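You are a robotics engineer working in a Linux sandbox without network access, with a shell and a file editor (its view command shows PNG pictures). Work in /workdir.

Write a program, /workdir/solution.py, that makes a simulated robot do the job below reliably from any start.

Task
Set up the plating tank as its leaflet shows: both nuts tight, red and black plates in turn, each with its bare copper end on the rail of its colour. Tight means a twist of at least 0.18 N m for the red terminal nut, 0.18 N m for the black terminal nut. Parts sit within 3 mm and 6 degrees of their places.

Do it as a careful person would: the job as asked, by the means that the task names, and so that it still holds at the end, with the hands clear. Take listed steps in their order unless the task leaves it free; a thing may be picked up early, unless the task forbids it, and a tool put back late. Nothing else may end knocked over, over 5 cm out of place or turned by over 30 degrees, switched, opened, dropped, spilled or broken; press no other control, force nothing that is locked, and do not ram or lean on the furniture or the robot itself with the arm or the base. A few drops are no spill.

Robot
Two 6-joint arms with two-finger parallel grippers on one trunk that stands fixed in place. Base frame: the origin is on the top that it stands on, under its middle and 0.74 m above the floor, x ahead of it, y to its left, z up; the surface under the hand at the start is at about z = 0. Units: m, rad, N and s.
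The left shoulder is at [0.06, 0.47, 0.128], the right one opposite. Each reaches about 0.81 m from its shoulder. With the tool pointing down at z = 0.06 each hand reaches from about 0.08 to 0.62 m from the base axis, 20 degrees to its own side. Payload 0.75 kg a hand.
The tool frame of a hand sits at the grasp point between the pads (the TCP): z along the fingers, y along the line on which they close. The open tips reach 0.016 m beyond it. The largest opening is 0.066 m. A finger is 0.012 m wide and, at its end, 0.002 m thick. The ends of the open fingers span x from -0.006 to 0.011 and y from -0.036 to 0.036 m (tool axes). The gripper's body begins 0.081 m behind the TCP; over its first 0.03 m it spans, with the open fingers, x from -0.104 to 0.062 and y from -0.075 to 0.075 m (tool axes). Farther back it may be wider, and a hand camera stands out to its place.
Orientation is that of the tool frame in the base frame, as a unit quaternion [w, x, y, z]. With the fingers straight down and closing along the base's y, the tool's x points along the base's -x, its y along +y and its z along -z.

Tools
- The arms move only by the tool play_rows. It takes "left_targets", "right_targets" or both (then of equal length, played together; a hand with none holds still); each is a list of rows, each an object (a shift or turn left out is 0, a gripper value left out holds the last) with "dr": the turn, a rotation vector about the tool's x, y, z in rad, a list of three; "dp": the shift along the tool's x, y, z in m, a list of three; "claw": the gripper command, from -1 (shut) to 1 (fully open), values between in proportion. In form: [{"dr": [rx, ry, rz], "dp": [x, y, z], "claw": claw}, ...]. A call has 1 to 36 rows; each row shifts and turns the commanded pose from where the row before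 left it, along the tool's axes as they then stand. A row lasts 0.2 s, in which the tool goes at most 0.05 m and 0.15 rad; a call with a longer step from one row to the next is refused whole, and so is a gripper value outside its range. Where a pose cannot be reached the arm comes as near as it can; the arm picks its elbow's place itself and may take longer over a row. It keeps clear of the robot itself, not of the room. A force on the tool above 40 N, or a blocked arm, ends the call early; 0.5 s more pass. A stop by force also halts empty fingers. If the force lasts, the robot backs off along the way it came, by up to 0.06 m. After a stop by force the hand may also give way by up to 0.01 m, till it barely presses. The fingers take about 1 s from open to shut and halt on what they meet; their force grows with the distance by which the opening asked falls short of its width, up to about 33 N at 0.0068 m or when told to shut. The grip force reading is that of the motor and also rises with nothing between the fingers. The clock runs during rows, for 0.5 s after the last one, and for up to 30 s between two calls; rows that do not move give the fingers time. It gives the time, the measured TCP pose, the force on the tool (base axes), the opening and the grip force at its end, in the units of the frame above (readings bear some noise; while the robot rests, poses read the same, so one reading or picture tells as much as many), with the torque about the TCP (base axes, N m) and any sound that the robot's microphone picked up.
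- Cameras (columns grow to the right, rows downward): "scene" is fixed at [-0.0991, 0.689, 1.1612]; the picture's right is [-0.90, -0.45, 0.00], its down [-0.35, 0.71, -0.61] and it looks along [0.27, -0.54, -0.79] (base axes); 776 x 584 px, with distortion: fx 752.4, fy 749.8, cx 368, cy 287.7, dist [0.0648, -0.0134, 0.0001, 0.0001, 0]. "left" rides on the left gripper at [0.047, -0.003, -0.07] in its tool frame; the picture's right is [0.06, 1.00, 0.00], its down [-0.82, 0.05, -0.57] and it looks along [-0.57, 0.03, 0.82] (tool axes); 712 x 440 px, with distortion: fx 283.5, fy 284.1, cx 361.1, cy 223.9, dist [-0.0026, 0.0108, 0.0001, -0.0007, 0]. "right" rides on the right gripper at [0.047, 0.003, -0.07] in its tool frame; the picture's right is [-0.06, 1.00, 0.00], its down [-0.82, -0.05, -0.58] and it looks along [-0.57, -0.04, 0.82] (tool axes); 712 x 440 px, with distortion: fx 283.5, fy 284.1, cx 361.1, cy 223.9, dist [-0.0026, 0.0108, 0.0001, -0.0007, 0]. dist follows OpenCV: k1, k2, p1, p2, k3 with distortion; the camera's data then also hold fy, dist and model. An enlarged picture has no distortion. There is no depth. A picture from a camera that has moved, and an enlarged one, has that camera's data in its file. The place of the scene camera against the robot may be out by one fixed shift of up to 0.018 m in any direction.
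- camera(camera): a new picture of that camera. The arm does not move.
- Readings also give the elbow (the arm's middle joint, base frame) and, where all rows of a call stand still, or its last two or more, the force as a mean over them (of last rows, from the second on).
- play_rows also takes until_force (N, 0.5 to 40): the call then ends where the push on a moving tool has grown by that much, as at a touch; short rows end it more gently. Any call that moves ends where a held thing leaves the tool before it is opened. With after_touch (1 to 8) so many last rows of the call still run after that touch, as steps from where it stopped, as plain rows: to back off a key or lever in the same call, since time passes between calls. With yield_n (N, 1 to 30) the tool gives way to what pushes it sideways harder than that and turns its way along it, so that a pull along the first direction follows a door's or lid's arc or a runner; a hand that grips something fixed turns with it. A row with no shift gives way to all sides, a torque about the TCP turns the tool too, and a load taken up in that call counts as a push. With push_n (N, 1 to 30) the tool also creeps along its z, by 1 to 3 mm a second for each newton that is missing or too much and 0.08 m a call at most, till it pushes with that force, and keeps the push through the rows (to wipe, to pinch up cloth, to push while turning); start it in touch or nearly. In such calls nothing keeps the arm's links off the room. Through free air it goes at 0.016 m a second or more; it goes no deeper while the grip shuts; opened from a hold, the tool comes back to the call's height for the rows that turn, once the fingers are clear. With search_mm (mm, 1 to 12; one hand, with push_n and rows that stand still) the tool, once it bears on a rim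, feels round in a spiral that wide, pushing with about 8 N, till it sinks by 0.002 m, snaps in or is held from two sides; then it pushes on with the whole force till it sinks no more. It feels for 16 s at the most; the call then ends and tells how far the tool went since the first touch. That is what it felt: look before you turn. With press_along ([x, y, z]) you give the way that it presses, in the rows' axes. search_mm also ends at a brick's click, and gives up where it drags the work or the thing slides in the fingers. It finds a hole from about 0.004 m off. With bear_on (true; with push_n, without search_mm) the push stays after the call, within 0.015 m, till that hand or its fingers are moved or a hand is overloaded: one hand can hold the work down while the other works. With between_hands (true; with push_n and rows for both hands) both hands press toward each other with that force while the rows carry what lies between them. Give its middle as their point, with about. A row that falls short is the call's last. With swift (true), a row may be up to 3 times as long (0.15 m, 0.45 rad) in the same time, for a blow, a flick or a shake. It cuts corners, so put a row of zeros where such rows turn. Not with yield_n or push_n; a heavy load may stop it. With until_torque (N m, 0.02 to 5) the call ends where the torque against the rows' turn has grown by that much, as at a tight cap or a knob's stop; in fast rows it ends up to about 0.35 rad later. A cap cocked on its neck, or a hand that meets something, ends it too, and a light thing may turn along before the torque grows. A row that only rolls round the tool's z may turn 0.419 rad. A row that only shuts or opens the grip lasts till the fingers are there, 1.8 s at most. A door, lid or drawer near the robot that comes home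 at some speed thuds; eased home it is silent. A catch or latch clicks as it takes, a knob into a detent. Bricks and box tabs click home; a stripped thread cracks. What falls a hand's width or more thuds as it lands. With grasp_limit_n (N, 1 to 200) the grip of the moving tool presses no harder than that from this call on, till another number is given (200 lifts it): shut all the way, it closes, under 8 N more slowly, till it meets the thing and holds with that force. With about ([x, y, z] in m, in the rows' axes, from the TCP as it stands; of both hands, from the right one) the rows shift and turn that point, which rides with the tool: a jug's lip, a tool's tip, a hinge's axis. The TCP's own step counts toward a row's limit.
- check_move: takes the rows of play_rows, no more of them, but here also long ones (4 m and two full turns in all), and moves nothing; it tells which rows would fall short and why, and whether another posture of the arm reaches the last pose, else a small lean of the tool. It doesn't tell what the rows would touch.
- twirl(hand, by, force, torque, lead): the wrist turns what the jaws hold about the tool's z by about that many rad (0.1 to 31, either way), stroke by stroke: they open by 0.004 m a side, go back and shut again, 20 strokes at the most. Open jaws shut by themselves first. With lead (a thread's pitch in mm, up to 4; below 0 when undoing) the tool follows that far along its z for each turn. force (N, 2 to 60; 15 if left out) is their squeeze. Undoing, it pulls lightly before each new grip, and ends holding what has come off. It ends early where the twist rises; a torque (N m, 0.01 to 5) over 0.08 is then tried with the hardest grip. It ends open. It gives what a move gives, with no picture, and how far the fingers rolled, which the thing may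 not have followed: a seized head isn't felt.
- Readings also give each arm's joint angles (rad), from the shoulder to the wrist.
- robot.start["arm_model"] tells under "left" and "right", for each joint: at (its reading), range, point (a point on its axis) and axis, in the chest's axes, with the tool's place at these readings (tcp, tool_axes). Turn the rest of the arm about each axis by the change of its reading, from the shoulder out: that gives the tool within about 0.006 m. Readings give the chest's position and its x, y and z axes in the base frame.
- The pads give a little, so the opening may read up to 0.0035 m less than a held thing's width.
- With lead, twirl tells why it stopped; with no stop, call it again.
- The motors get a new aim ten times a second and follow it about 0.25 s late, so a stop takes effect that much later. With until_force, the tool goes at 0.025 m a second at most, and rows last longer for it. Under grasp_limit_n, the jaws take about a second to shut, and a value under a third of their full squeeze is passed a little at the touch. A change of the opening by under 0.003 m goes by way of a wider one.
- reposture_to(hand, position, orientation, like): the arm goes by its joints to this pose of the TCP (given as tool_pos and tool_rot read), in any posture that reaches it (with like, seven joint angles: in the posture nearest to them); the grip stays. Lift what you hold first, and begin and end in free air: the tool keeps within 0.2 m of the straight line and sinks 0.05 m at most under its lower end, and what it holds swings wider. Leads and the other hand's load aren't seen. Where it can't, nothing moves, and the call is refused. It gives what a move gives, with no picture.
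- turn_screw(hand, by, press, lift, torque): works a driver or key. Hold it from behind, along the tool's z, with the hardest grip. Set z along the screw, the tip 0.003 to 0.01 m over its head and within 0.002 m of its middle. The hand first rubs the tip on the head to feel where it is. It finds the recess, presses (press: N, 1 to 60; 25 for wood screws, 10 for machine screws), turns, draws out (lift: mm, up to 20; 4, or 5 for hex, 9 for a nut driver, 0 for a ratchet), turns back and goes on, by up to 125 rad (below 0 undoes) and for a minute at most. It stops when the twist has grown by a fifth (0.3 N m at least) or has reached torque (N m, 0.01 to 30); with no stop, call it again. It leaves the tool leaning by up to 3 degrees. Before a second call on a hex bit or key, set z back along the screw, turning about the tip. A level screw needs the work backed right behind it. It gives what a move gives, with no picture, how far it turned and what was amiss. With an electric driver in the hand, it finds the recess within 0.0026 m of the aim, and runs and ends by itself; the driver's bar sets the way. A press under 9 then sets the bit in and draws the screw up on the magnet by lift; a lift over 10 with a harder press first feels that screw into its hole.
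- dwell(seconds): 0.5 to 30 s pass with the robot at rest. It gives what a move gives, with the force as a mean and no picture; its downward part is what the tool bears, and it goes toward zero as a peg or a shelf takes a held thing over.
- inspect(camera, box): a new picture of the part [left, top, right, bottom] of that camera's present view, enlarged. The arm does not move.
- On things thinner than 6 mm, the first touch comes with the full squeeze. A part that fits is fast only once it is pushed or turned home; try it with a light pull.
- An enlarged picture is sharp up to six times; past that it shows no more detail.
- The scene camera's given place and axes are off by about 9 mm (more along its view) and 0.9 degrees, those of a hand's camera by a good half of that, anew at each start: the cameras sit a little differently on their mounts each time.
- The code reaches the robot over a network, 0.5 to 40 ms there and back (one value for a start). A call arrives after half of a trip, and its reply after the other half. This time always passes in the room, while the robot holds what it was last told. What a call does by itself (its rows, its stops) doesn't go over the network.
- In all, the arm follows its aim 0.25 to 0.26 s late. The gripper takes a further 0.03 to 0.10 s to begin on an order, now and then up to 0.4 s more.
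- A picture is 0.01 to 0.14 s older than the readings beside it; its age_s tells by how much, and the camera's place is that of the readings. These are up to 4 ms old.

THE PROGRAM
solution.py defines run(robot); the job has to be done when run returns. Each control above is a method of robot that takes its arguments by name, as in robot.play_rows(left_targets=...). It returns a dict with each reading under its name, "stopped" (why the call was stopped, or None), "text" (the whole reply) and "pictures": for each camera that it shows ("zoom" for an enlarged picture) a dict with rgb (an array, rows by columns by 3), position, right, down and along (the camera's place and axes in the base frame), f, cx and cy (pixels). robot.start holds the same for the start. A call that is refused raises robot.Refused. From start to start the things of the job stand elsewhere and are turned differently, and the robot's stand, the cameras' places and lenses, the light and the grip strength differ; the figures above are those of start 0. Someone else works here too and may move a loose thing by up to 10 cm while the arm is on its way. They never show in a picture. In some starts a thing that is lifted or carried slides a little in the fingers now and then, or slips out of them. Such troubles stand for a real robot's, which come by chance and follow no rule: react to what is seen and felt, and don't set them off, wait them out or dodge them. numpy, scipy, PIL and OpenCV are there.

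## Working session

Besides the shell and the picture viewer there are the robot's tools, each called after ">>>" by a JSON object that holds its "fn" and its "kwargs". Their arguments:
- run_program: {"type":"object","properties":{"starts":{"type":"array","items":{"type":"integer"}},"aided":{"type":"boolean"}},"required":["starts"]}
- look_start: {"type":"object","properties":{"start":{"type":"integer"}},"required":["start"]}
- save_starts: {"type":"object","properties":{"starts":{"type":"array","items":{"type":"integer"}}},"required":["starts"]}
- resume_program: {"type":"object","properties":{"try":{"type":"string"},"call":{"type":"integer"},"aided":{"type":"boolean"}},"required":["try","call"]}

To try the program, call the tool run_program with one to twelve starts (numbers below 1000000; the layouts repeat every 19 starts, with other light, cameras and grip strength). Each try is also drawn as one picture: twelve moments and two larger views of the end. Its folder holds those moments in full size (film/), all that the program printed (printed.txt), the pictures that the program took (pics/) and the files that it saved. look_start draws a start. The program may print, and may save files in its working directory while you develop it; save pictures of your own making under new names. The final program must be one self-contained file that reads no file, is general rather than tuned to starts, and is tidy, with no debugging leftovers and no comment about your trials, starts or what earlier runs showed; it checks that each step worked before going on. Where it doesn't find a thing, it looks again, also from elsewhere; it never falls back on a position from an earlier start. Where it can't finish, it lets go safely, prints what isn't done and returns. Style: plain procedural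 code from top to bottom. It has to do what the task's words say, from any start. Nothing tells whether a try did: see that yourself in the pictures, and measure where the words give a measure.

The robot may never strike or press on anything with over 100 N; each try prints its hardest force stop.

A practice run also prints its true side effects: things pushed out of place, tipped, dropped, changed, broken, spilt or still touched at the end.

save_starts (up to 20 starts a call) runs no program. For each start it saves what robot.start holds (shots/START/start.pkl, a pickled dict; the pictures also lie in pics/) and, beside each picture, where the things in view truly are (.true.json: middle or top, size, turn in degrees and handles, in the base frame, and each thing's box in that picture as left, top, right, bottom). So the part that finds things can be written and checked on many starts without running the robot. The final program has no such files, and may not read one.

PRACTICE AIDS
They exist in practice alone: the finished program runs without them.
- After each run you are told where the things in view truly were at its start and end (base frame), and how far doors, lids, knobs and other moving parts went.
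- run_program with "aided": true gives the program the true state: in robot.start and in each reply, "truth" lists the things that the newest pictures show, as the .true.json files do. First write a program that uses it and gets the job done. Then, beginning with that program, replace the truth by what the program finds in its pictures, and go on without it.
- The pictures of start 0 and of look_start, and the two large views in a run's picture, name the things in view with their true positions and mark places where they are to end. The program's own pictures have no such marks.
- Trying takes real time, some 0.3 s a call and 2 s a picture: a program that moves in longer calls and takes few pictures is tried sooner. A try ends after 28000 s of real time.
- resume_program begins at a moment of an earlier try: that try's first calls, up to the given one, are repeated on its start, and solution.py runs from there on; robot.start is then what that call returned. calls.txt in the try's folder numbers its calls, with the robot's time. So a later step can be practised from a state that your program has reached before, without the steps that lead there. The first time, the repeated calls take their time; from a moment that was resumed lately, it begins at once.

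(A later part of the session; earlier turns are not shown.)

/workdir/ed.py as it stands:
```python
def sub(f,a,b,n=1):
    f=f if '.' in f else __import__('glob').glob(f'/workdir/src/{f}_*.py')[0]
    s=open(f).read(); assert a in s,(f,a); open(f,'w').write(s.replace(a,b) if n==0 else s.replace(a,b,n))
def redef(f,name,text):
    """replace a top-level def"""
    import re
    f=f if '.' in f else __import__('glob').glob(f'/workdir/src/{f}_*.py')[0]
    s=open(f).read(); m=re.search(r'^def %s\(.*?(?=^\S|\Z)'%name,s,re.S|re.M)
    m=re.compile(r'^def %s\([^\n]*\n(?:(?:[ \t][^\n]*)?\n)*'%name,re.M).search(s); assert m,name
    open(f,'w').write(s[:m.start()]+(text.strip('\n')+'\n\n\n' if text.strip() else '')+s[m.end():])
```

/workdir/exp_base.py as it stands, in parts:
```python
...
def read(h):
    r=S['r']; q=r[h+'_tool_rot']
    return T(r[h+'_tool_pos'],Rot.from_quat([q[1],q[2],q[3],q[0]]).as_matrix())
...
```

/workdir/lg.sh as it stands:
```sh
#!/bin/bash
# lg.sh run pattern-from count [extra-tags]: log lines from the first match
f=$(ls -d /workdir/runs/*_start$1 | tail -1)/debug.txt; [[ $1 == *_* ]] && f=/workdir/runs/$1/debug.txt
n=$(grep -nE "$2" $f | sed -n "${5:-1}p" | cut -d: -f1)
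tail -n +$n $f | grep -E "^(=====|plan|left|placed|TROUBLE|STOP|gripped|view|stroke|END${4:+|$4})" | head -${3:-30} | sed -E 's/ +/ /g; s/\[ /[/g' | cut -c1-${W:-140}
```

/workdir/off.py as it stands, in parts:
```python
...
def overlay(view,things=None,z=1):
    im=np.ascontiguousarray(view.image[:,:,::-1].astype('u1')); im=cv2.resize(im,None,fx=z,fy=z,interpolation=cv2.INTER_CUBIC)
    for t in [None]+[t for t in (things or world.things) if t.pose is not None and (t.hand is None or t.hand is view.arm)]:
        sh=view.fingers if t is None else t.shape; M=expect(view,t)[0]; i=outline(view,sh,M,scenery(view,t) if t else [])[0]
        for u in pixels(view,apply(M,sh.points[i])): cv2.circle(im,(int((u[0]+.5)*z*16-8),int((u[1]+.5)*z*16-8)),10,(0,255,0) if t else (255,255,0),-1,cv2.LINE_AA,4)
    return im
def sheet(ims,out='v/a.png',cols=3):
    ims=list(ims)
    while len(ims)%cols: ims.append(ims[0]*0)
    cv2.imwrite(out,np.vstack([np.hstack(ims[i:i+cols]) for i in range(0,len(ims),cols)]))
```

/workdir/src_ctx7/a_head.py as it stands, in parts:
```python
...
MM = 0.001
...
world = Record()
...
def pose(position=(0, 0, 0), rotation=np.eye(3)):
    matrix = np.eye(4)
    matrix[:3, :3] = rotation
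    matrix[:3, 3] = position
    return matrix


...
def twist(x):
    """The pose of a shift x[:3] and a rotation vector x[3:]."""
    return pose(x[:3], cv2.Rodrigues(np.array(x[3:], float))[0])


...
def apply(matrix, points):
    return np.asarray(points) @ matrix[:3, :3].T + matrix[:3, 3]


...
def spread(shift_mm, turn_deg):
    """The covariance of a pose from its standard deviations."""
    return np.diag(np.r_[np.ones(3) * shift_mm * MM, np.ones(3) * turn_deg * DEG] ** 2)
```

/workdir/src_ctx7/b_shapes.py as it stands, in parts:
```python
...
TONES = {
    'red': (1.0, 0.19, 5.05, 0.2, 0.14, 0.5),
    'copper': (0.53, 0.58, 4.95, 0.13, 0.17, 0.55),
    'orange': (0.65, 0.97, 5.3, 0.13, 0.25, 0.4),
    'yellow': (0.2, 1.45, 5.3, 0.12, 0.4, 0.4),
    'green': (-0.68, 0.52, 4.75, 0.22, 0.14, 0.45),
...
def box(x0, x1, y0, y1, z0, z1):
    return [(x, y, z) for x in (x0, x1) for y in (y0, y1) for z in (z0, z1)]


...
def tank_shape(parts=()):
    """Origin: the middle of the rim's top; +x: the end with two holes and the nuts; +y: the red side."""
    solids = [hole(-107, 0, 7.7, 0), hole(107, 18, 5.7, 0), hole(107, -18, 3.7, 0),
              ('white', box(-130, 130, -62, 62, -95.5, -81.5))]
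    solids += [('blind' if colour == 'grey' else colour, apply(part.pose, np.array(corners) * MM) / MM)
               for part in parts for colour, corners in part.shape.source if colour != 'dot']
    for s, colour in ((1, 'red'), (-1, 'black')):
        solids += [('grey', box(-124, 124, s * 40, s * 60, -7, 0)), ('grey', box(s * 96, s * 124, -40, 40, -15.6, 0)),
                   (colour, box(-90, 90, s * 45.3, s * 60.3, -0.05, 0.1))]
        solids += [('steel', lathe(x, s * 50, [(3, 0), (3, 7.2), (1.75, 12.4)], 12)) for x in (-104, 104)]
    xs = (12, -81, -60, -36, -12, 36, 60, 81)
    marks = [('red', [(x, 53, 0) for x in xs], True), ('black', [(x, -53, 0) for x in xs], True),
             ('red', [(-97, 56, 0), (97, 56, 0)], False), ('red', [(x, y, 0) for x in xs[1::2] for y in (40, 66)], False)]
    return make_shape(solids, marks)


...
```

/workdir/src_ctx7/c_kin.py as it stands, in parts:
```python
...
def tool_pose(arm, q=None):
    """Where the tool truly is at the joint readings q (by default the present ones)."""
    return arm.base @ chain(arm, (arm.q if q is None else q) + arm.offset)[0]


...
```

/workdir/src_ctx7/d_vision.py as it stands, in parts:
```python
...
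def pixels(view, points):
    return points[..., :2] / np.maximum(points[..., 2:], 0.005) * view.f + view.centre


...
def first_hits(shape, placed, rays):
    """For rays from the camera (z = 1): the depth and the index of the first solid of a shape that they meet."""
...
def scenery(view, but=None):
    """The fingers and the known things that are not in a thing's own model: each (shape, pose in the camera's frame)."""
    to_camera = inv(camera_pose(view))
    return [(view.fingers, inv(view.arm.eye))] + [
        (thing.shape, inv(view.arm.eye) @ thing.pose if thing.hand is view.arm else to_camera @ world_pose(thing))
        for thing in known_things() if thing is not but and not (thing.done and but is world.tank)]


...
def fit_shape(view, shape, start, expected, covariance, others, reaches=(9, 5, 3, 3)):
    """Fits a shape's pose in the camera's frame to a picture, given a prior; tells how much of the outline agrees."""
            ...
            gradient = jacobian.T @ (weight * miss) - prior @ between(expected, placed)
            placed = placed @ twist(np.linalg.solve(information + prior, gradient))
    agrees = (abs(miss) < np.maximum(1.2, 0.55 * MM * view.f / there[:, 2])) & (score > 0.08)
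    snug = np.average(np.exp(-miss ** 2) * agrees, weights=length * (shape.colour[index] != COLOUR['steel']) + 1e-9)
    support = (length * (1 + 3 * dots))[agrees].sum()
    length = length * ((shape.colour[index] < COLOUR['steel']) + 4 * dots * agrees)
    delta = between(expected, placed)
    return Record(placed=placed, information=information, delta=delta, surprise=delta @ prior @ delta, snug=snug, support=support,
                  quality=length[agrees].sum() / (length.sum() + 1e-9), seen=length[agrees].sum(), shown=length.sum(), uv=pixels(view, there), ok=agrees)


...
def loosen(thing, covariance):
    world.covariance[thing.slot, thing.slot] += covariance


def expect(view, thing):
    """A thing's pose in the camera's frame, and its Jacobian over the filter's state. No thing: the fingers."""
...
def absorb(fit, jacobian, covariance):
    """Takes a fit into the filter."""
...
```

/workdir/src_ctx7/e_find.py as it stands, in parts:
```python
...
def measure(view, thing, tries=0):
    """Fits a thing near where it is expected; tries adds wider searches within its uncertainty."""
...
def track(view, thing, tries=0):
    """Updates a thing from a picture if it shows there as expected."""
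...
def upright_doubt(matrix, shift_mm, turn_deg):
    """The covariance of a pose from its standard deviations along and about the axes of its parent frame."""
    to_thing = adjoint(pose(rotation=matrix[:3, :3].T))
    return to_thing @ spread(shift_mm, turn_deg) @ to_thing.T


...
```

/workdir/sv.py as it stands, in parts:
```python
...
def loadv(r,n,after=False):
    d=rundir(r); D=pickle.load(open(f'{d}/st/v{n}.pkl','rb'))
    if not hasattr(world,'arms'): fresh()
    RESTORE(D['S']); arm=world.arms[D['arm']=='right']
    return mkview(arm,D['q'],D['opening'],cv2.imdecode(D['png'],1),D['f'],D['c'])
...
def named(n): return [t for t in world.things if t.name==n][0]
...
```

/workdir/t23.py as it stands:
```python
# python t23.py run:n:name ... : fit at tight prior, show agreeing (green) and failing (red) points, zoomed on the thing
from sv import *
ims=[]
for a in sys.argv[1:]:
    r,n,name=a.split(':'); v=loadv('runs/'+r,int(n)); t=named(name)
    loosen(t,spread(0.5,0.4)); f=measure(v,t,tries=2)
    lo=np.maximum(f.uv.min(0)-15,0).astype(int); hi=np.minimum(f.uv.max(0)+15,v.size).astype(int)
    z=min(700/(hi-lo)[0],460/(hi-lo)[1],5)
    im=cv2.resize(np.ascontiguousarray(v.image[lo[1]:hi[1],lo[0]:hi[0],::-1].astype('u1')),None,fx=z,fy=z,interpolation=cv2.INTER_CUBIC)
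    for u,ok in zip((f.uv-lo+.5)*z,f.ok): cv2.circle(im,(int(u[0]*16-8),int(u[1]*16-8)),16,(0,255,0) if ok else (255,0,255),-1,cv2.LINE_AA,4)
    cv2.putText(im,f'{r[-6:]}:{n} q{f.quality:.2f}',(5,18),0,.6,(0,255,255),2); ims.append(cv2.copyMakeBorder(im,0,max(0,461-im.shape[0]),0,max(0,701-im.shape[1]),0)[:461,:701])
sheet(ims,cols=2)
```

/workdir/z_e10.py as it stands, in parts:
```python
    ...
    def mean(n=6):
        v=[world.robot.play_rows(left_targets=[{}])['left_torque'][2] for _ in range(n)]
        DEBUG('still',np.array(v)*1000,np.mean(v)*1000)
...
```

```bash
cd /workdir; export OMP_NUM_THREADS=1 OPENBLAS_NUM_THREADS=1; python t23.py "024_start138:35:red rail" "024_start138:40:tank" "024_start138:41:tank" "024_start138:113:tank"
```

```text
(no output)
```

View /workdir/v/a.png

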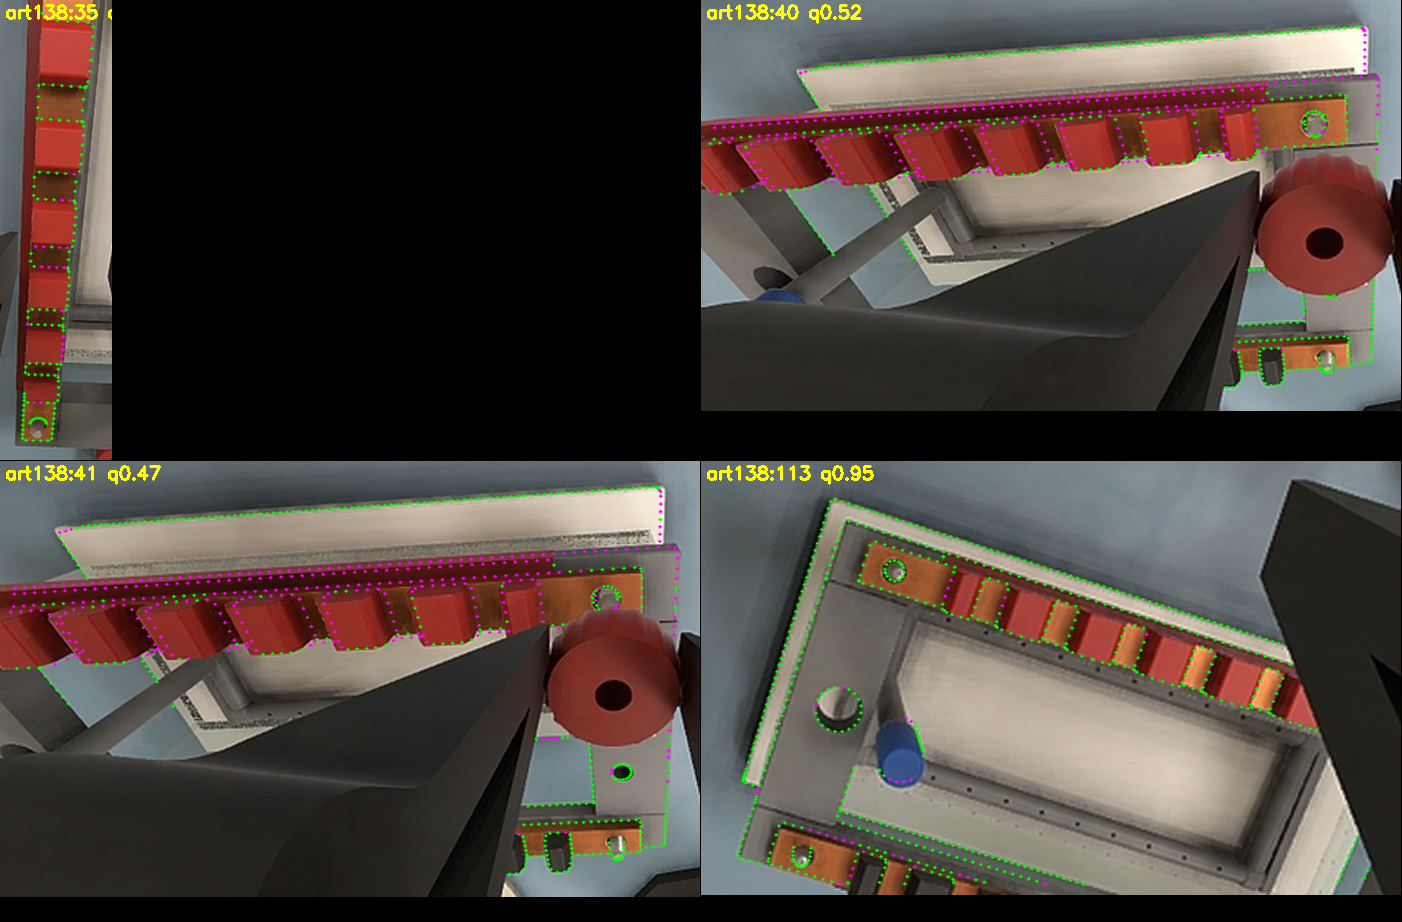

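```bash
cd /workdir; export OMP_NUM_THREADS=1 OPENBLAS_NUM_THREADS=1; W=150 ./lg.sh 138 '===== red nut' 40 'sight tank' | grep -E 'view|sight' | head -20; cat > /tmp/t.py <<'E'
import sys; sys.path.insert(0,'/workdir')
from sv import *
for n in (40,41,44,65):
  for sh,tu in (([5,5,1.25],[.4,.4,1.5]),([5,5,5],[1,1,1.5])):
    v=loadv('runs/024_start138',n); t=world.tank
    loosen(t,upright_doubt(t.pose,np.array(sh),np.array(tu))); f=measure(v,t,tries=20); print(n,sh,'%.2f %.2f %.1f'%(f.quality,f.support,f.surprise),(f.delta*1000).round(1))
E
python /tmp/t.py
```

```text
view 36 left call 190 [405.7 103.8 164.7]
view 37 left call 194 [405.6 104.2 66.9]
view 38 left call 197 [406.2 103. 37.5]
view 39 left call 206 [405.3 104.6 174. ]
view 40 left call 209 [75.1 105.9 177.2]
sight tank 0 0.52 0.89 0.92 7.7 [0. -0.9 -1.3 -9.6 6.3 -0.6] [1. 1. 1. 5. 4. 5.]
sight tank 1 0.52 0.87 0.91 6.79 [0.1 -0.9 -1.2 -9.9 7.1 -0.7] [2. 2. 1. 5. 5. 10.]
sight tank 2 0.52 0.88 0.92 3.51 [0.2 -0.8 -1.2 -10.9 8.8 -1.3] [5. 5. 2. 8. 8. 27.]
view 41 left call 211 [74.9 105.4 158.6]
sight tank 0 0.47 0.72 0.76 4.6 [0. -0.2 -0.2 -3.3 5.7 1.3] [1. 1. 1. 3. 3. 4.]
sight tank 1 0.48 0.73 0.77 3.63 [0.1 -0.2 -0.2 -3.6 6.4 1.3] [2. 2. 1. 4. 4. 9.]
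sight tank 2 0.47 0.72 0.77 1.56 [0.2 -0.1 -0.1 -4.7 7.8 0.9] [5. 5. 1. 7. 7. 27.]
view 42 left call 214 [75.2 106.8 138. ]
sight tank 0 0.44 0.57 0.6 3.5 [0.3 -0.3 -0.1 -3.3 3.5 0.5] [0. 0. 0. 3. 3. 3.]
sight tank 1 0.44 0.57 0.61 3.76 [0.3 -0.2 0.1 -3.9 5.9 0.1] [2. 2. 1. 4. 4. 9.]
sight tank 2 0.47 0.62 0.65 4.04 [0.4 0.5 0.4 -12. 7.7 -0.3] [5. 5. 1. 7. 7. 26.]
view 43 left call 229 [76.1 105.7 132.6]
sight tank 0 0.47 0.6 0.65 5.74 [0.8 -0.4 -0.4 -1.9 -1.2 1.5] [0. 0. 0. 3. 3. 3.]
sight tank 1 0.47 0.59 0.64 1.69 [0.9 -0.4 -0.5 -2.3 -2.3 1.8] [2. 2. 1. 4. 4. 9.]
sight tank 2 0.55 0.78 0.81 25.01 [0.4 2.3 -0.5 -33.9 -10.3 2.9] [5. 5. 1. 7. 7. 26.]
40 [5, 5, 1.25] 0.52 0.93 3.3 [  0.3  -0.8  -1.2 -11.    8.9  -1.4]
40 [5, 5, 5] 0.57 1.00 0.8 [  0.2  -0.1   1.  -15.2  -5.8   0.6]
41 [5, 5, 1.25] 0.54 0.88 2.8 [ 0.2  0.4  0.1 -9.9  8.3  1.2]
41 [5, 5, 5] 0.54 0.85 0.8 [  0.3   0.9   2.7 -11.2  -4.5   2.6]
44 [5, 5, 1.25] 0.58 0.83 22.7 [  0.3   2.2   0.9 -33.9   9.5 -11.4]
44 [5, 5, 5] 0.58 0.83 4.8 [  0.3   2.3   1.  -35.4  10.8 -11.9]
65 [5, 5, 1.25] 0.52 0.98 16.4 [ 0.3 -1.4  0.8 27.8 11.7 -4.5]
65 [5, 5, 5] 0.54 1.02 5.4 [ 0.4 -1.2  2.5 28.3 28.2 -6.7]
```

```bash
cd /workdir; export OMP_NUM_THREADS=1 OPENBLAS_NUM_THREADS=1; W=150 ./lg.sh 138 '===== red nut' 60 'lower|turn|settle' | sed -n '18,50p'; cat > /tmp/t.py <<'E'
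import sys; sys.path.insert(0,'/workdir')
from sv import *
for n in (40,41,44):
    v=loadv('runs/024_start138',n); t=world.tank; r=named('red rail'); print(r.pose[:3,3]*1000)
    loosen(t,upright_doubt(t.pose,np.array([8,8,8]),np.array([4,4,4]))); f=measure(v,t,tries=30); print(n,'%.2f %.2f %.1f'%(f.quality,f.support,f.surprise),(f.delta*1000).round(1))
    v=loadv('runs/024_start138',n); t=world.tank; t.model=t.shape; r.done=False
    loosen(t,upright_doubt(t.pose,np.array([5,5,5]),np.array([2,2,2]))); f=measure(v,t,tries=20); print(n,'bare %.2f %.2f %.1f'%(f.quality,f.support,f.surprise),(f.delta*1000).round(1))
    absorb(f,f.jacobian,f.covariance); loosen(r,spread(4,3)); f=measure(v,r,tries=20);  print(n,'rail %.2f %.2f %.1f'%(f.quality,f.support,f.surprise),(f.delta*1000).round(1))
E
python /tmp/t.py
```

```text
settle 1 0.5
view 42 left call 214 [75.2 106.8 138. ]
lower 7.67 [-1.2 -0.6 0.4]
lower 3.83 [-0.4 -0.4 2. ]
lower 0.0 [-0.4 -0.4 5.8]
lower 0 [-0.4 -0.4 5.7]
lower 0 [-0.4 -0.4 5.6]
left red nut 2.13 [0.5 0.7 2.2 12.2 -0.4 -1.3]
===== red nut on stud call 220 t 363.8 cpu 39.69
turn 10 100.0 0.0 0.57 24.0 [105. 51.2 37.9]
turn 20 130.0 30.0 0.38 24.0 [105.3 51.1 37.3]
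turn 30 100.0 -15.0 0.48 24.0 [105.2 50.7 37.2]
turn 40 150.0 50.0 0.6 24.0 [104.9 50.2 37.5]
turn 41 180.0 65.0 0.1 23.9 [104.8 50.2 37.5]
view 43 left call 229 [76.1 105.7 132.6]
stroke red nut 2.86 0.0 [104.1 49.9 11.1] []
settle 2 0.56
gripped red nut 24.8 25.6 [0.4 -0.2 0.3 3.7 4.6 2.9] 25.7
turn 10 150.0 20.0 1.02 24.8 [103. 50.6 36.5]
turn 20 150.0 10.0 0.46 24.8 [102.8 51. 36.5]
turn 30 150.0 0.0 0.91 24.8 [103.7 51.1 36.3]
turn 40 160.0 10.0 0.96 24.8 [104.5 50.9 36.3]
turn 41 170.0 20.0 0.08 24.8 [104.6 51. 36.3]
view 44 left call 241 [75.1 106.3 134.2]
stroke red nut 5.72 0.0 [103.9 49.5 12.1] []
settle 2 0.64
gripped red nut 25.0 25.6 [1.2 -0.1 0.6 2.7 -3.2 5.6] 25.6
turn 10 190.0 40.0 0.5 25.0 [104.4 50.6 37.3]
turn 20 190.0 40.0 0.49 24.7 [104.7 50.3 37.3]
turn 30 160.0 10.0 0.57 24.7 [104.5 49.8 37.1]
turn 40 170.0 20.0 0.58 24.3 [104. 49.5 37.1]
view 45 left call 252 [74.9 108. 131.8]
stroke red nut 8.52 0.0 [103.9 49.4 12.6] []
[-0.0033 50.0041 -0.0017]
40 0.57 0.99 0.1 [  0.2  -0.2   0.9 -15.2  -5.8   0.6]
40 bare 0.67 0.65 17.5 [  5.1  -1.3 -15.1 -29.7  93.5 -13.5]
40 rail 0.63 0.45 21.7 [ -7.    0.7  16.5  14.9 -92.5  11.6]
[-0.028  49.9974  0.0348]
41 0.54 0.84 0.2 [  0.3   0.9   2.6 -11.   -5.    2.7]
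41 bare 0.63 0.58 1.2 [  0.6   2.5   1.1 -32.8   9.1  -0.1]
41 rail 0.56 0.32 0.9 [ -0.5  -1.6   2.7  29.  -12.    2.6]
[-0.0481 49.9883  0.0547]
44 0.57 0.83 0.4 [  0.4   2.3   1.  -35.6  11.  -12.1]
44 bare 0.73 0.66 1.6 [  0.9   2.4   1.2 -35.9  13.1 -12.8]
44 rail 0.41 0.13 1.3 [ -0.7  -1.5   3.1  33.6 -23.5   6.8]
```

```bash
cd /workdir; export OMP_NUM_THREADS=1 OPENBLAS_NUM_THREADS=1; cat > /tmp/t.py <<'E'
import sys; sys.path.insert(0,'/workdir')
from sv import *
ims=[]
for r,n in (('runs/024_start138',40),('runs/024_start138',65)):
    v=loadv(r,n); t=world.tank
    f=measure(v,t,tries=2); absorb(f,f.jacobian,f.covariance)
    a=overlay(v,[t],z=3.4)[170:170+700,100:1500]; ims.append(a)
cv2.imwrite('v/a.png',np.vstack(ims))
E
python /tmp/t.py
```

```text
(no output)
```

View /workdir/v/a.png

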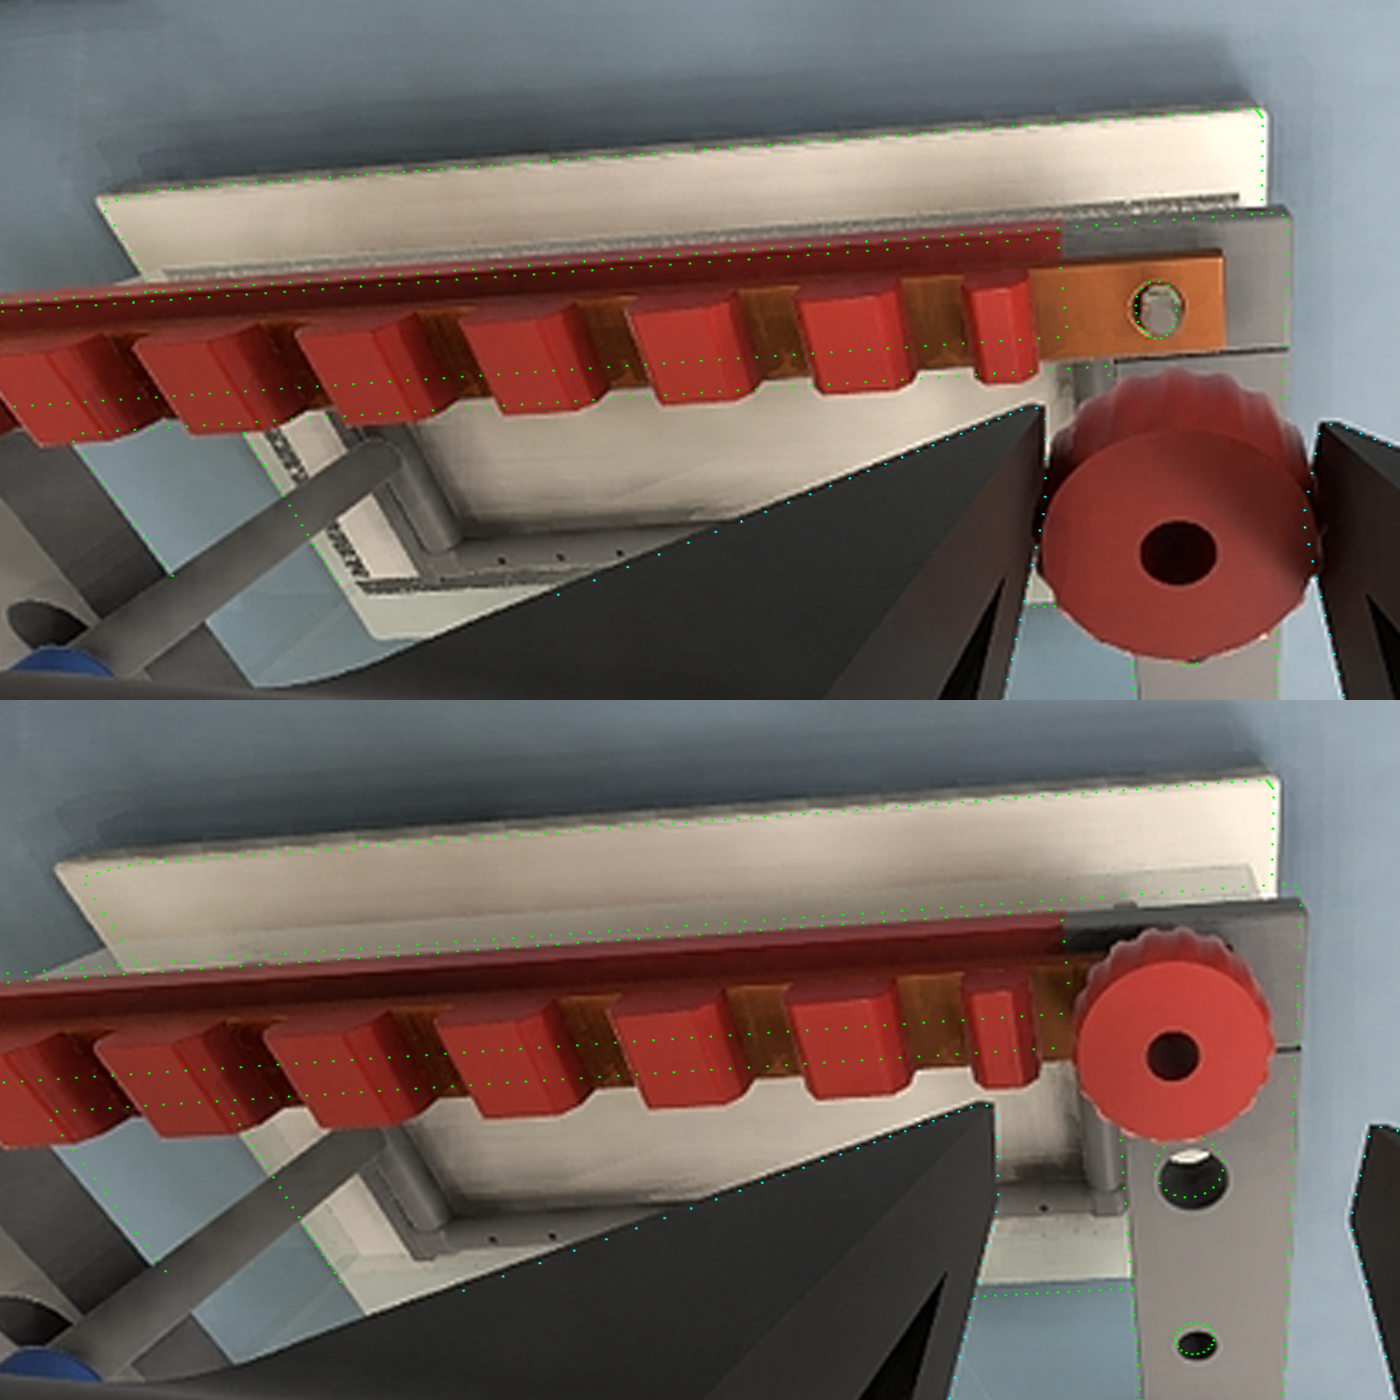

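```bash
cd /workdir; export OMP_NUM_THREADS=1 OPENBLAS_NUM_THREADS=1; cat > /tmp/t.py <<'E'
import sys; sys.path.insert(0,'/workdir')
from sv import *
from scipy.optimize import least_squares
v=loadv('runs/024_start138',40); t=world.tank
z=3.4
P=lambda x,y:np.array([(x+100+.5)/z-.5,(y+170+.5)/z-.5])
pts=[((130,62,-81.5),P(1267,110)),((-130,62,-81.5),P(97,197)),((124,60,0),P(1291,207)),((90,60.3,0),P(1060,219)),((113.8,56.75,5),P(1224,257)),((113.8,43.25,5),P(1226,348)),((124,40,0),P(1288,350))]
M=expect(v,t)[0]; X=np.array([p[0] for p in pts])*MM; U=np.array([p[1] for p in pts])
print((pixels(v,apply(M,X))-U).round(1), v.f,v.centre)
r=least_squares(lambda x:(pixels(v,apply(M@twist(x*1e-3),X))-U).ravel(),np.zeros(6)); print(r.x.round(1),r.fun.round(1))
for dz in range(-2,10,2):
  for dy in (-2,0,2):
    loadv('runs/024_start138',40); loosen(t,upright_doubt(t.pose,np.array([3,3,3]),np.array([1,1,1]))); e,j,c=expect(v,t)
    f=fit_shape(v,t.model,e@twist([0,dy*MM,dz*MM,0,0,0]),e,c,scenery(v,t),(5,3,3,3)); print(dz,dy,'%.2f %.2f'%(f.quality,f.support),(f.delta*1000).round(1))
E
python /tmp/t.py
```

```text
[[-0.8  0.2]
 [-1.4  0.5]
 [-0.6  3.5]
 [-1.4  4.2]
 [-0.7 -0.2]
 [-1.  -0.2]
 [-0.8  0.5]] 286.5 [359.7 225.1]
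[  0.3   1.2   1.  -11.5  -5.7  -0.9] [ 0.5  0.2 -0.1 -0.2  0.5  1.7 -1.   2.3  0.1 -2.  -0.2 -1.5  0.3 -0.6]
-2 -2 0.51 0.90 [  0.3  -0.8  -1.2 -11.4  10.   -1.8]
-2 0 0.63 1.10 [ 0.1 -0.2 -0.5  2.9  1.4  0.1]
-2 2 0.47 0.82 [  0.2   2.3   0.5 -23.9  -3.5   2.7]
0 -2 0.56 0.99 [  0.2  -0.2   0.9 -15.   -5.7   0.6]
0 0 0.64 1.11 [ 0.1 -0.2 -0.4  3.1  1.   0.4]
0 2 0.49 0.84 [  0.1   2.3   0.5 -20.7  -4.2   4.2]
2 -2 0.57 0.99 [  0.1  -0.2   1.  -15.   -5.6   0.5]
2 0 0.57 1.00 [  0.2  -0.1   1.  -15.2  -5.8   0.6]
2 2 0.49 0.85 [  0.1   2.2   0.6 -19.9  -4.4   4.7]
4 -2 0.41 0.70 [ 0.2 -1.   0.7 -6.3 -3.9  0.2]
4 0 0.60 1.05 [  0.2  -0.1   1.2 -15.5  -5.2   0.5]
4 2 0.64 1.11 [ 0.1 -0.1 -0.4  3.   0.9  0.5]
6 -2 0.32 0.54 [ 0.2 -2.9  1.4 16.9 -2.9  0.3]
6 0 0.56 0.96 [  0.3   0.2   2.1 -17.2  -0.4  -0.5]
6 2 0.61 1.05 [  0.2  -0.    1.3 -15.8  -4.6   0.3]
8 -2 0.32 0.54 [ 0.2 -2.8  1.7 16.7 -2.2  0.2]
8 0 0.39 0.67 [  0.1   0.7   5.1 -18.4  11.5  -2. ]
8 2 0.59 1.02 [  0.2   0.    1.6 -16.2  -3.4   0.3]
```

```bash
cd /workdir; export OMP_NUM_THREADS=1 OPENBLAS_NUM_THREADS=1; cat > /tmp/t.py <<'E'
import sys; sys.path.insert(0,'/workdir')
from sv import *
import re
# find views that look at the outer face of the rim most squarely, near the +x end of a stripe
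C=[]
for run in sorted(glob.glob('runs/024_start*'))[:8]:
    for f in glob.glob(run+'/st/v*.pkl'):
        n=int(f.split('/v')[-1][:-4])
        if n<12 or n%2: continue
        D=pickle.load(open(f,'rb')); S=D['S']
        if S['things'][0]['pose'] is None: continue
        a=Record(**S['arms'][D['arm']=='right']); cam=inv(S['things'][0]['pose'])@tool_pose(a,D['q'])@a.eye
        for s in (1,-1):
          for e in (1,-1):
            p=np.array([.09*e,.06*s,0]); d=cam[:3,3]-p; q=apply(inv(cam),p); uv=q[:2]/q[2]*D['f']+D['c']
            if q[2]>0 and 40<uv[0]<670 and 30<uv[1]<170: C.append((d[1]*s/norm(d)**2,run,n,s,e,uv))
C.sort(key=lambda c:-c[0]); ims=[]; seen=set()
for c in C:
    if (c[1],c[3]) in seen: continue
    seen.add((c[1],c[3])); v=loadv(c[1],c[2]); track(v,world.tank,2); s,e=c[3:5]; M=expect(v,world.tank)[0]; u=pixels(v,apply(M,[.09*e,.06*s,0])); z=7
    o=(u-[40,25]).astype(int); im=cv2.resize(np.ascontiguousarray(v.image[max(o[1],0):o[1]+50,max(o[0],0):o[0]+80,::-1]*1.3).clip(0,255).astype('u1'),None,fx=z,fy=z,interpolation=cv2.INTER_CUBIC)
    for x in (80,90,100,110):
      for zz in (0,-7):
        w=(pixels(v,apply(M,np.array([x*e,60*s,zz])*MM))-np.maximum(o,0)+.5)*z; cv2.circle(im,tuple(w.astype(int)),2,(0,255,0) if zz==0 else (255,255,0),-1)
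    cv2.putText(im,f'{c[1][-3:]}:{c[2]} {c[0]:.1f}',(5,18),0,.6,(0,255,255),2); ims.append(cv2.copyMakeBorder(im,0,350-im.shape[0],0,560-im.shape[1],0))
    if len(ims)==6: break
sheet(ims,cols=3)
E
python /tmp/t.py
```

```text
(no output)
```

View /workdir/v/a.png

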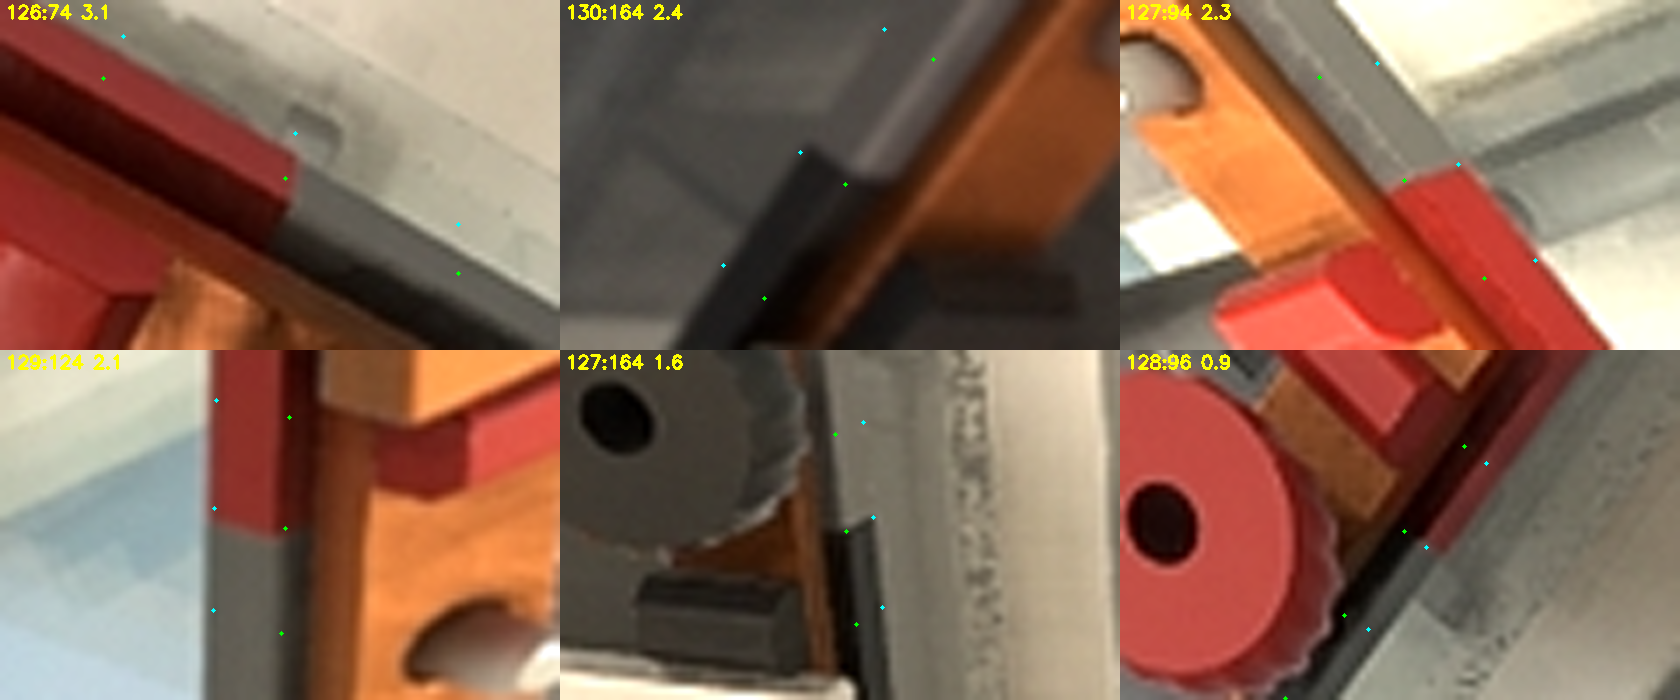

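```bash
cd /workdir; export OMP_NUM_THREADS=1 OPENBLAS_NUM_THREADS=1; python - <<'E'
from ed import *
sub('b',"""(colour, box(-90, 90, s * 45.3, s * 60.3, -0.05, 0.1))]""","""(colour, box(-90, 90, s * 45.3, s * 60.3, -0.05, 0.1)), (colour, box(-90, 90, s * 60.1, s * 60.3, -7.1, 0))]""")
sub('d',"uv=pixels(view, there), ok=agrees)","uv=pixels(view, there), ok=agrees, index=index, miss=miss, mm=there[:, 2] / view.f / MM, score=score, beyond=beyond)")
E
cat > t33.py <<'E'
# per-edge statistics of the tank's fit
from sv import *
import re,collections
R=[]; Q=[]
for run in sys.argv[2:]:
    L=open(run+'/debug.txt').read().split('\n'); done=set()
    for l in L:
        if l.startswith('view'): n=int(l.split()[1])
        if l.startswith('sight tank 0') and n%3==0:
            v=loadv(run,n); t=world.tank; loosen(t,upright_doubt(t.pose,np.array([2,2,1.5]),np.array([.5,.5,.5]))); f=measure(v,t,tries=3)
            if not f.seen: continue
            Q.append((float(l.split()[3]),f.quality,f.shown,run[-3:],n,norm(f.delta[:3])*1000)); m=t.model
            names=list(TONES)
            for i,ok,miss,mm,sc,b in zip(f.index,f.ok,f.miss,f.mm,f.score,f.beyond):
                p,a=m.points[i]/MM,abs(m.along[i]); ax=a.argmax()
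                key=tuple('*' if k==ax else int(round(abs(p[k]) if k<2 else p[k])) for k in range(3)) if a.max()>.999 else ('curved',)
                if m.solid[i]>3 and m.solid[i]<len(m.solids)-10 and names[m.colour[i]] in('red','black','copper','white'): key=('part',)+((key[0]=='*',key[1]=='*') if len(key)>1 else ())
                R.append((names[m.colour[i]],key,ok,miss*mm,sc>0.08,m.length[i],names[b] if b>=0 else '-'))
pickle.dump((R,Q),open(sys.argv[1],'wb'))
E
(python t33.py /tmp/r1.pkl runs/024_start1{26,27,28,29,30} runs/022_start119 & python t33.py /tmp/r2.pkl runs/024_start1{31,33,35,38,43} runs/022_start120; wait); cat > t34.py <<'E'
import pickle,collections,numpy as np
R,Q=[],[]
for f in ('/tmp/r1.pkl','/tmp/r2.pkl'):
    r,q=pickle.load(open(f,'rb')); R+=r; Q+=q
print('old',np.percentile([q[0] for q in Q],[0,2,5,10,25,50,75]).round(2),'new',np.percentile([q[1] for q in Q],[0,2,5,10,25,50,75]).round(2))
print([(q[3],q[4],q[0],round(float(q[1]),2),round(float(q[5]),1)) for q in sorted(Q,key=lambda q:q[1])[:14]])
G=collections.defaultdict(list)
for r in R: G[r[:2]].append(r)
for k,g in sorted(G.items(),key=lambda kv:-sum(r[5]*(1-r[2]) for r in kv[1]))[:22]:
    m=[r[3] for r in g if r[4]]
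    print(k,'len %.1f ok %.2f found %.2f'%(sum(r[5] for r in g),np.mean([r[2] for r in g]),np.mean([r[4] for r in g])),'miss',np.percentile(m,[25,50,75]).round(2) if m else '')
E
python t34.py
```

```text
old [0.38 0.46 0.5  0.53 0.65 0.74 0.83] new [0.4  0.55 0.56 0.58 0.67 0.76 0.84]
[('119', 177, 0.38, 0.4, 0.6), ('119', 189, 0.48, 0.47, 0.9), ('119', 87, 0.43, 0.53, 1.5), ('120', 117, 0.53, 0.53, 0.4), ('120', 54, 0.54, 0.54, 0.5), ('119', 162, 0.55, 0.54, 0.5), ('138', 54, 0.5, 0.55, 1.6), ('120', 60, 0.55, 0.55, 0.3), ('119', 78, 0.47, 0.55, 1.5), ('119', 153, 0.54, 0.55, 0.7), ('120', 51, 0.61, 0.56, 0.7), ('138', 48, 0.51, 0.56, 1.6), ('120', 57, 0.56, 0.56, 0.5), ('120', 120, 0.54, 0.56, 0.3)]
('copper', ('part', True, False)) len 41.3 ok 0.45 found 0.54 miss [-0.18 -0.01  0.21]
('red', ('part', False, True)) len 24.1 ok 0.55 found 0.71 miss [-0.24  0.02  0.31]
('black', ('part', False, True)) len 17.9 ok 0.51 found 0.68 miss [-0.38 -0.02  0.27]
('red', ('part', True, False)) len 14.9 ok 0.65 found 0.74 miss [-0.16  0.02  0.22]
('grey', ('*', 40, -7)) len 26.3 ok 0.83 found 0.91 miss [-0.09  0.01  0.15]
('copper', ('part', False, True)) len 25.4 ok 0.86 found 0.92 miss [-0.07  0.03  0.17]
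('red', ('part', False, False)) len 11.0 ok 0.67 found 0.78 miss [-0.26  0.    0.25]
('black', ('part', True, False)) len 14.1 ok 0.76 found 0.84 miss [-0.26 -0.05  0.09]
('white', ('part', False, True)) len 8.5 ok 0.70 found 0.81 miss [-0.16  0.    0.14]
('black', ('part', False, False)) len 6.9 ok 0.63 found 0.74 miss [-0.25 -0.01  0.19]
('black', ('part',)) len 9.4 ok 0.71 found 0.83 miss [-0.16  0.04  0.24]
('grey', ('*', 40, 0)) len 4.6 ok 0.48 found 0.65 miss [-0.38 -0.05  0.07]
('grey', (96, '*', -16)) len 11.0 ok 0.85 found 0.94 miss [-0.23 -0.09 -0.  ]
('grey', ('*', 60, 0)) len 4.6 ok 0.64 found 0.74 miss [-0.4  -0.12  0.01]
('red', ('*', 60, -7)) len 4.0 ok 0.58 found 0.60 miss [-0.06 -0.01  0.02]
('red', ('part',)) len 7.9 ok 0.77 found 0.88 miss [-0.25 -0.02  0.2 ]
('grey', (124, '*', 0)) len 23.8 ok 0.93 found 0.98 miss [-0.26 -0.08  0.01]
('hole', ('curved',)) len 11.5 ok 0.88 found 0.99 miss [-0.31 -0.06  0.1 ]
('white', ('*', 62, -82)) len 21.9 ok 0.94 found 0.99 miss [-0.05 -0.    0.05]
('copper', ('part', False, False)) len 3.4 ok 0.67 found 0.82 miss [-0.59 -0.25  0.06]
('red', ('*', 60, 0)) len 8.4 ok 0.88 found 0.89 miss [-0.1  -0.03  0.02]
('steel', ('curved',)) len 4.8 ok 0.79 found 0.96 miss [-0.32  0.01  0.32]
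```

```bash
cd /workdir; export OMP_NUM_THREADS=1 OPENBLAS_NUM_THREADS=1; python t23.py "024_start138:40:tank" "024_start138:54:tank" "022_start119:177:tank" "022_start119:87:tank"
```

```text
(no output)
```

View /workdir/v/a.png

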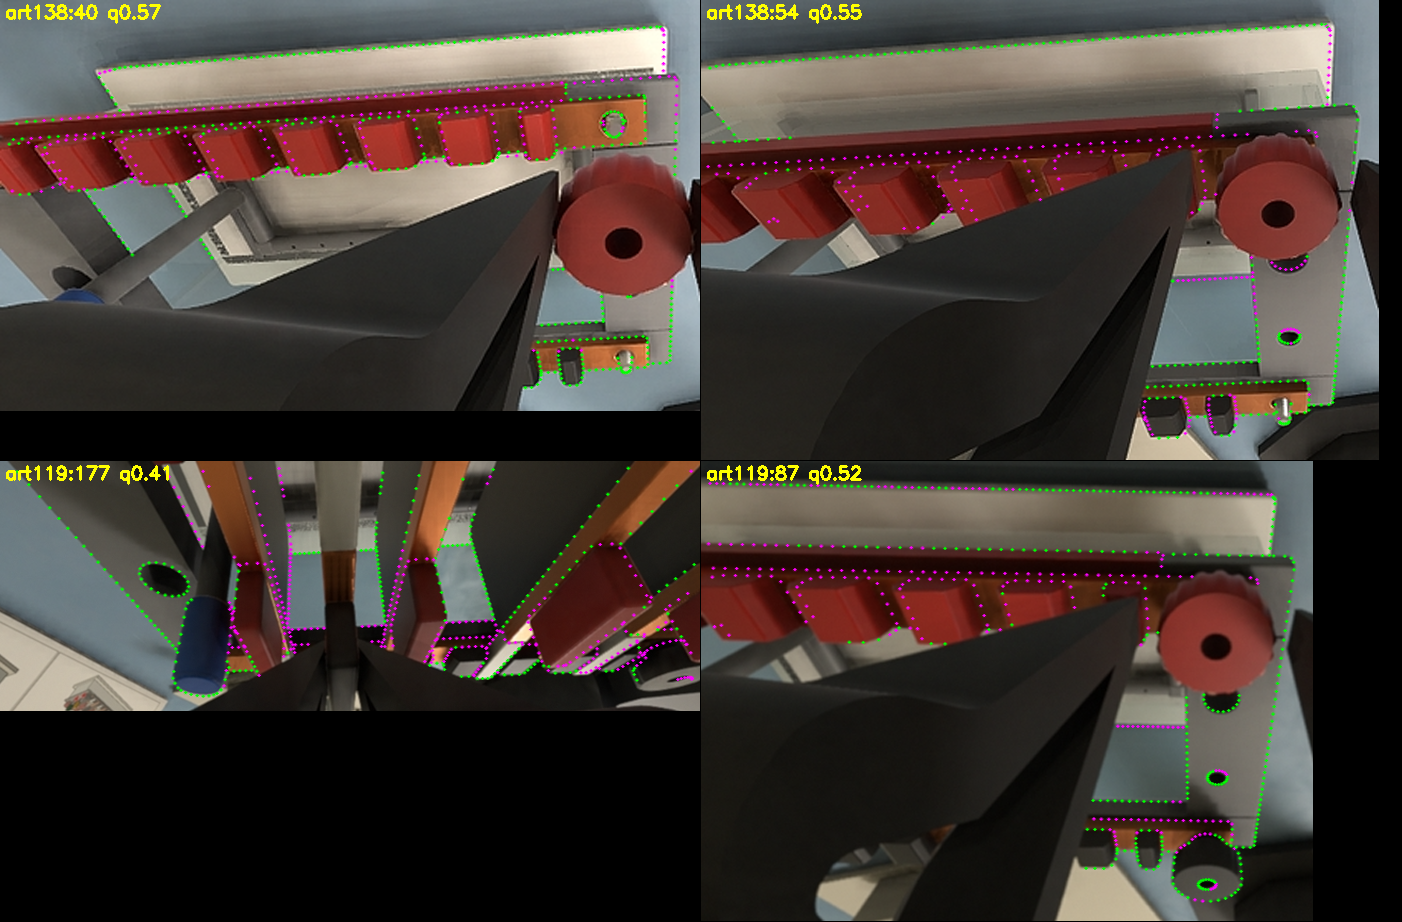

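```bash
cd /workdir; export OMP_NUM_THREADS=1 OPENBLAS_NUM_THREADS=1; cat > t35.py <<'E'
# colours inside the solids of the tank's model, at well-fitted close views (ray casting on a grid, eroded)
from sv import *
import collections
R=collections.defaultdict(list); names=list(TONES)
for run in sys.argv[2:]:
    L=open(run+'/debug.txt').read().split('\n')
    for l in L:
        if l.startswith('view'): n=int(l.split()[1])
        if l.startswith('sight tank 0') and n%7==0 and float(l.split()[3])>0.6:
            v=loadv(run,n); t=world.tank; loosen(t,spread(.2,.1)); f=measure(v,t)
            g=np.mgrid[0:v.size[1]:2,0:v.size[0]:2]; rays=np.c_[(g[::-1].reshape(2,-1).T-v.centre)/v.f,np.ones(g[0].size)]
            d,ix=first_hits(t.model,f.placed,rays); col=np.array([s.colour for s in t.model.solids]+[-1])[ix]
            for o,th in scenery(v,t):
                od,h=first_hits(o,th,rays); col[od<d]=-1
            col=col.reshape(g[0].shape); lv=np.log(v.image[::2,::2]+8); F=np.stack([lv[...,0]-lv[...,1],lv[...,1]-lv[...,2],lv.max(2)],-1)
            for c in range(9):
                m=cv2.erode((col==c).astype('u1'),np.ones((3,3)))>0
                if m.sum()>20: R[names[c]].append(world.random.permutation(F[m])[:150])
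pickle.dump(dict(R),open(sys.argv[1],'wb'))
E
(python t35.py /tmp/r1.pkl runs/024_start* & python t35.py /tmp/r2.pkl runs/022_start*; wait); python - <<'E'
from off import *
A,B=[pickle.load(open(f'/tmp/r{k}.pkl','rb')) for k in (1,2)]
for c in A:
    X=np.vstack(A[c]+B.get(c,[])); print(c,TONES[c],len(X))
    for lo,hi in ((0,3.5),(3.5,3.9),(3.9,4.3),(4.3,4.7),(4.7,5.1),(5.1,6)):
        x=X[(X[:,2]>lo)&(X[:,2]<=hi)]
        if len(x)>len(X)*.02: print('   ',lo,hi,'%.2f'%(len(x)/len(X)),np.percentile(x[:,0],[5,50,95]).round(2),np.percentile(x[:,1],[5,50,95]).round(2))
E
```

```text
copper (0.53, 0.58, 4.95, 0.13, 0.17, 0.55) 24546
    3.5 3.9 0.02 [0.42 0.57 0.69] [0.38 0.61 0.78]
    3.9 4.3 0.12 [0.45 0.57 0.83] [0.42 0.64 0.83]
    4.3 4.7 0.28 [0.46 0.56 0.76] [0.42 0.61 0.77]
    4.7 5.1 0.32 [0.47 0.56 0.63] [0.43 0.6  0.71]
    5.1 6 0.26 [0.08 0.49 0.58] [0.21 0.51 0.65]
black (0.06, 0.11, 3.95, 0.085, 0.09, 0.5) 23607
    0 3.5 0.13 [0.   0.1  0.37] [0.04 0.13 0.25]
    3.5 3.9 0.27 [0.   0.07 0.27] [0.04 0.11 0.21]
    3.9 4.3 0.38 [0.02 0.06 0.11] [0.03 0.1  0.16]
    4.3 4.7 0.18 [0.02 0.05 0.09] [0.01 0.06 0.13]
    4.7 5.1 0.04 [0.03 0.07 0.1 ] [0.02 0.05 0.09]
grey (0.03, 0.08, 4.65, 0.08, 0.08, 0.33) 26806
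    0 3.5 0.05 [0.03 0.12 0.3 ] [0.04 0.15 0.31]
    3.5 3.9 0.05 [0.   0.07 0.17] [0.02 0.11 0.19]
    3.9 4.3 0.16 [0.01 0.05 0.1 ] [0.02 0.09 0.17]
    4.3 4.7 0.38 [0.01 0.05 0.09] [0.03 0.08 0.14]
    4.7 5.1 0.34 [0.01 0.05 0.08] [0.02 0.07 0.12]
white (0.05, 0.12, 5.35, 0.08, 0.11, 0.33) 26964
    3.9 4.3 0.04 [0.03 0.08 0.13] [0.07 0.13 0.21]
    4.3 4.7 0.12 [0.03 0.07 0.11] [0.06 0.12 0.18]
    4.7 5.1 0.41 [0.   0.06 0.1 ] [0.07 0.12 0.18]
    5.1 6 0.42 [0.01 0.05 0.1 ] [0.06 0.1  0.15]
red (1.0, 0.19, 5.05, 0.2, 0.14, 0.5) 22157
    3.5 3.9 0.02 [0.64 0.9  1.28] [0.12 0.22 0.37]
    3.9 4.3 0.06 [0.53 0.88 1.28] [0.11 0.2  0.38]
    4.3 4.7 0.16 [0.52 0.97 1.31] [0.1  0.19 0.34]
    4.7 5.1 0.42 [0.64 1.04 1.25] [0.08 0.19 0.28]
    5.1 6 0.34 [0.61 1.02 1.16] [0.08 0.16 0.25]
blue (-0.34, -0.42, 4.8, 0.15, 0.1, 0.45) 7985
    0 3.5 0.02 [-0.16  0.14  0.55] [-0.54 -0.36 -0.07]
    3.5 3.9 0.03 [-0.29 -0.06  0.34] [-0.58 -0.42 -0.19]
    3.9 4.3 0.11 [-0.38 -0.25  0.06] [-0.56 -0.42 -0.26]
    4.3 4.7 0.33 [-0.45 -0.33 -0.2 ] [-0.55 -0.45 -0.33]
    4.7 5.1 0.43 [-0.48 -0.37 -0.18] [-0.55 -0.48 -0.37]
    5.1 6 0.07 [-0.5  -0.34 -0.08] [-0.56 -0.46 -0.24]
```

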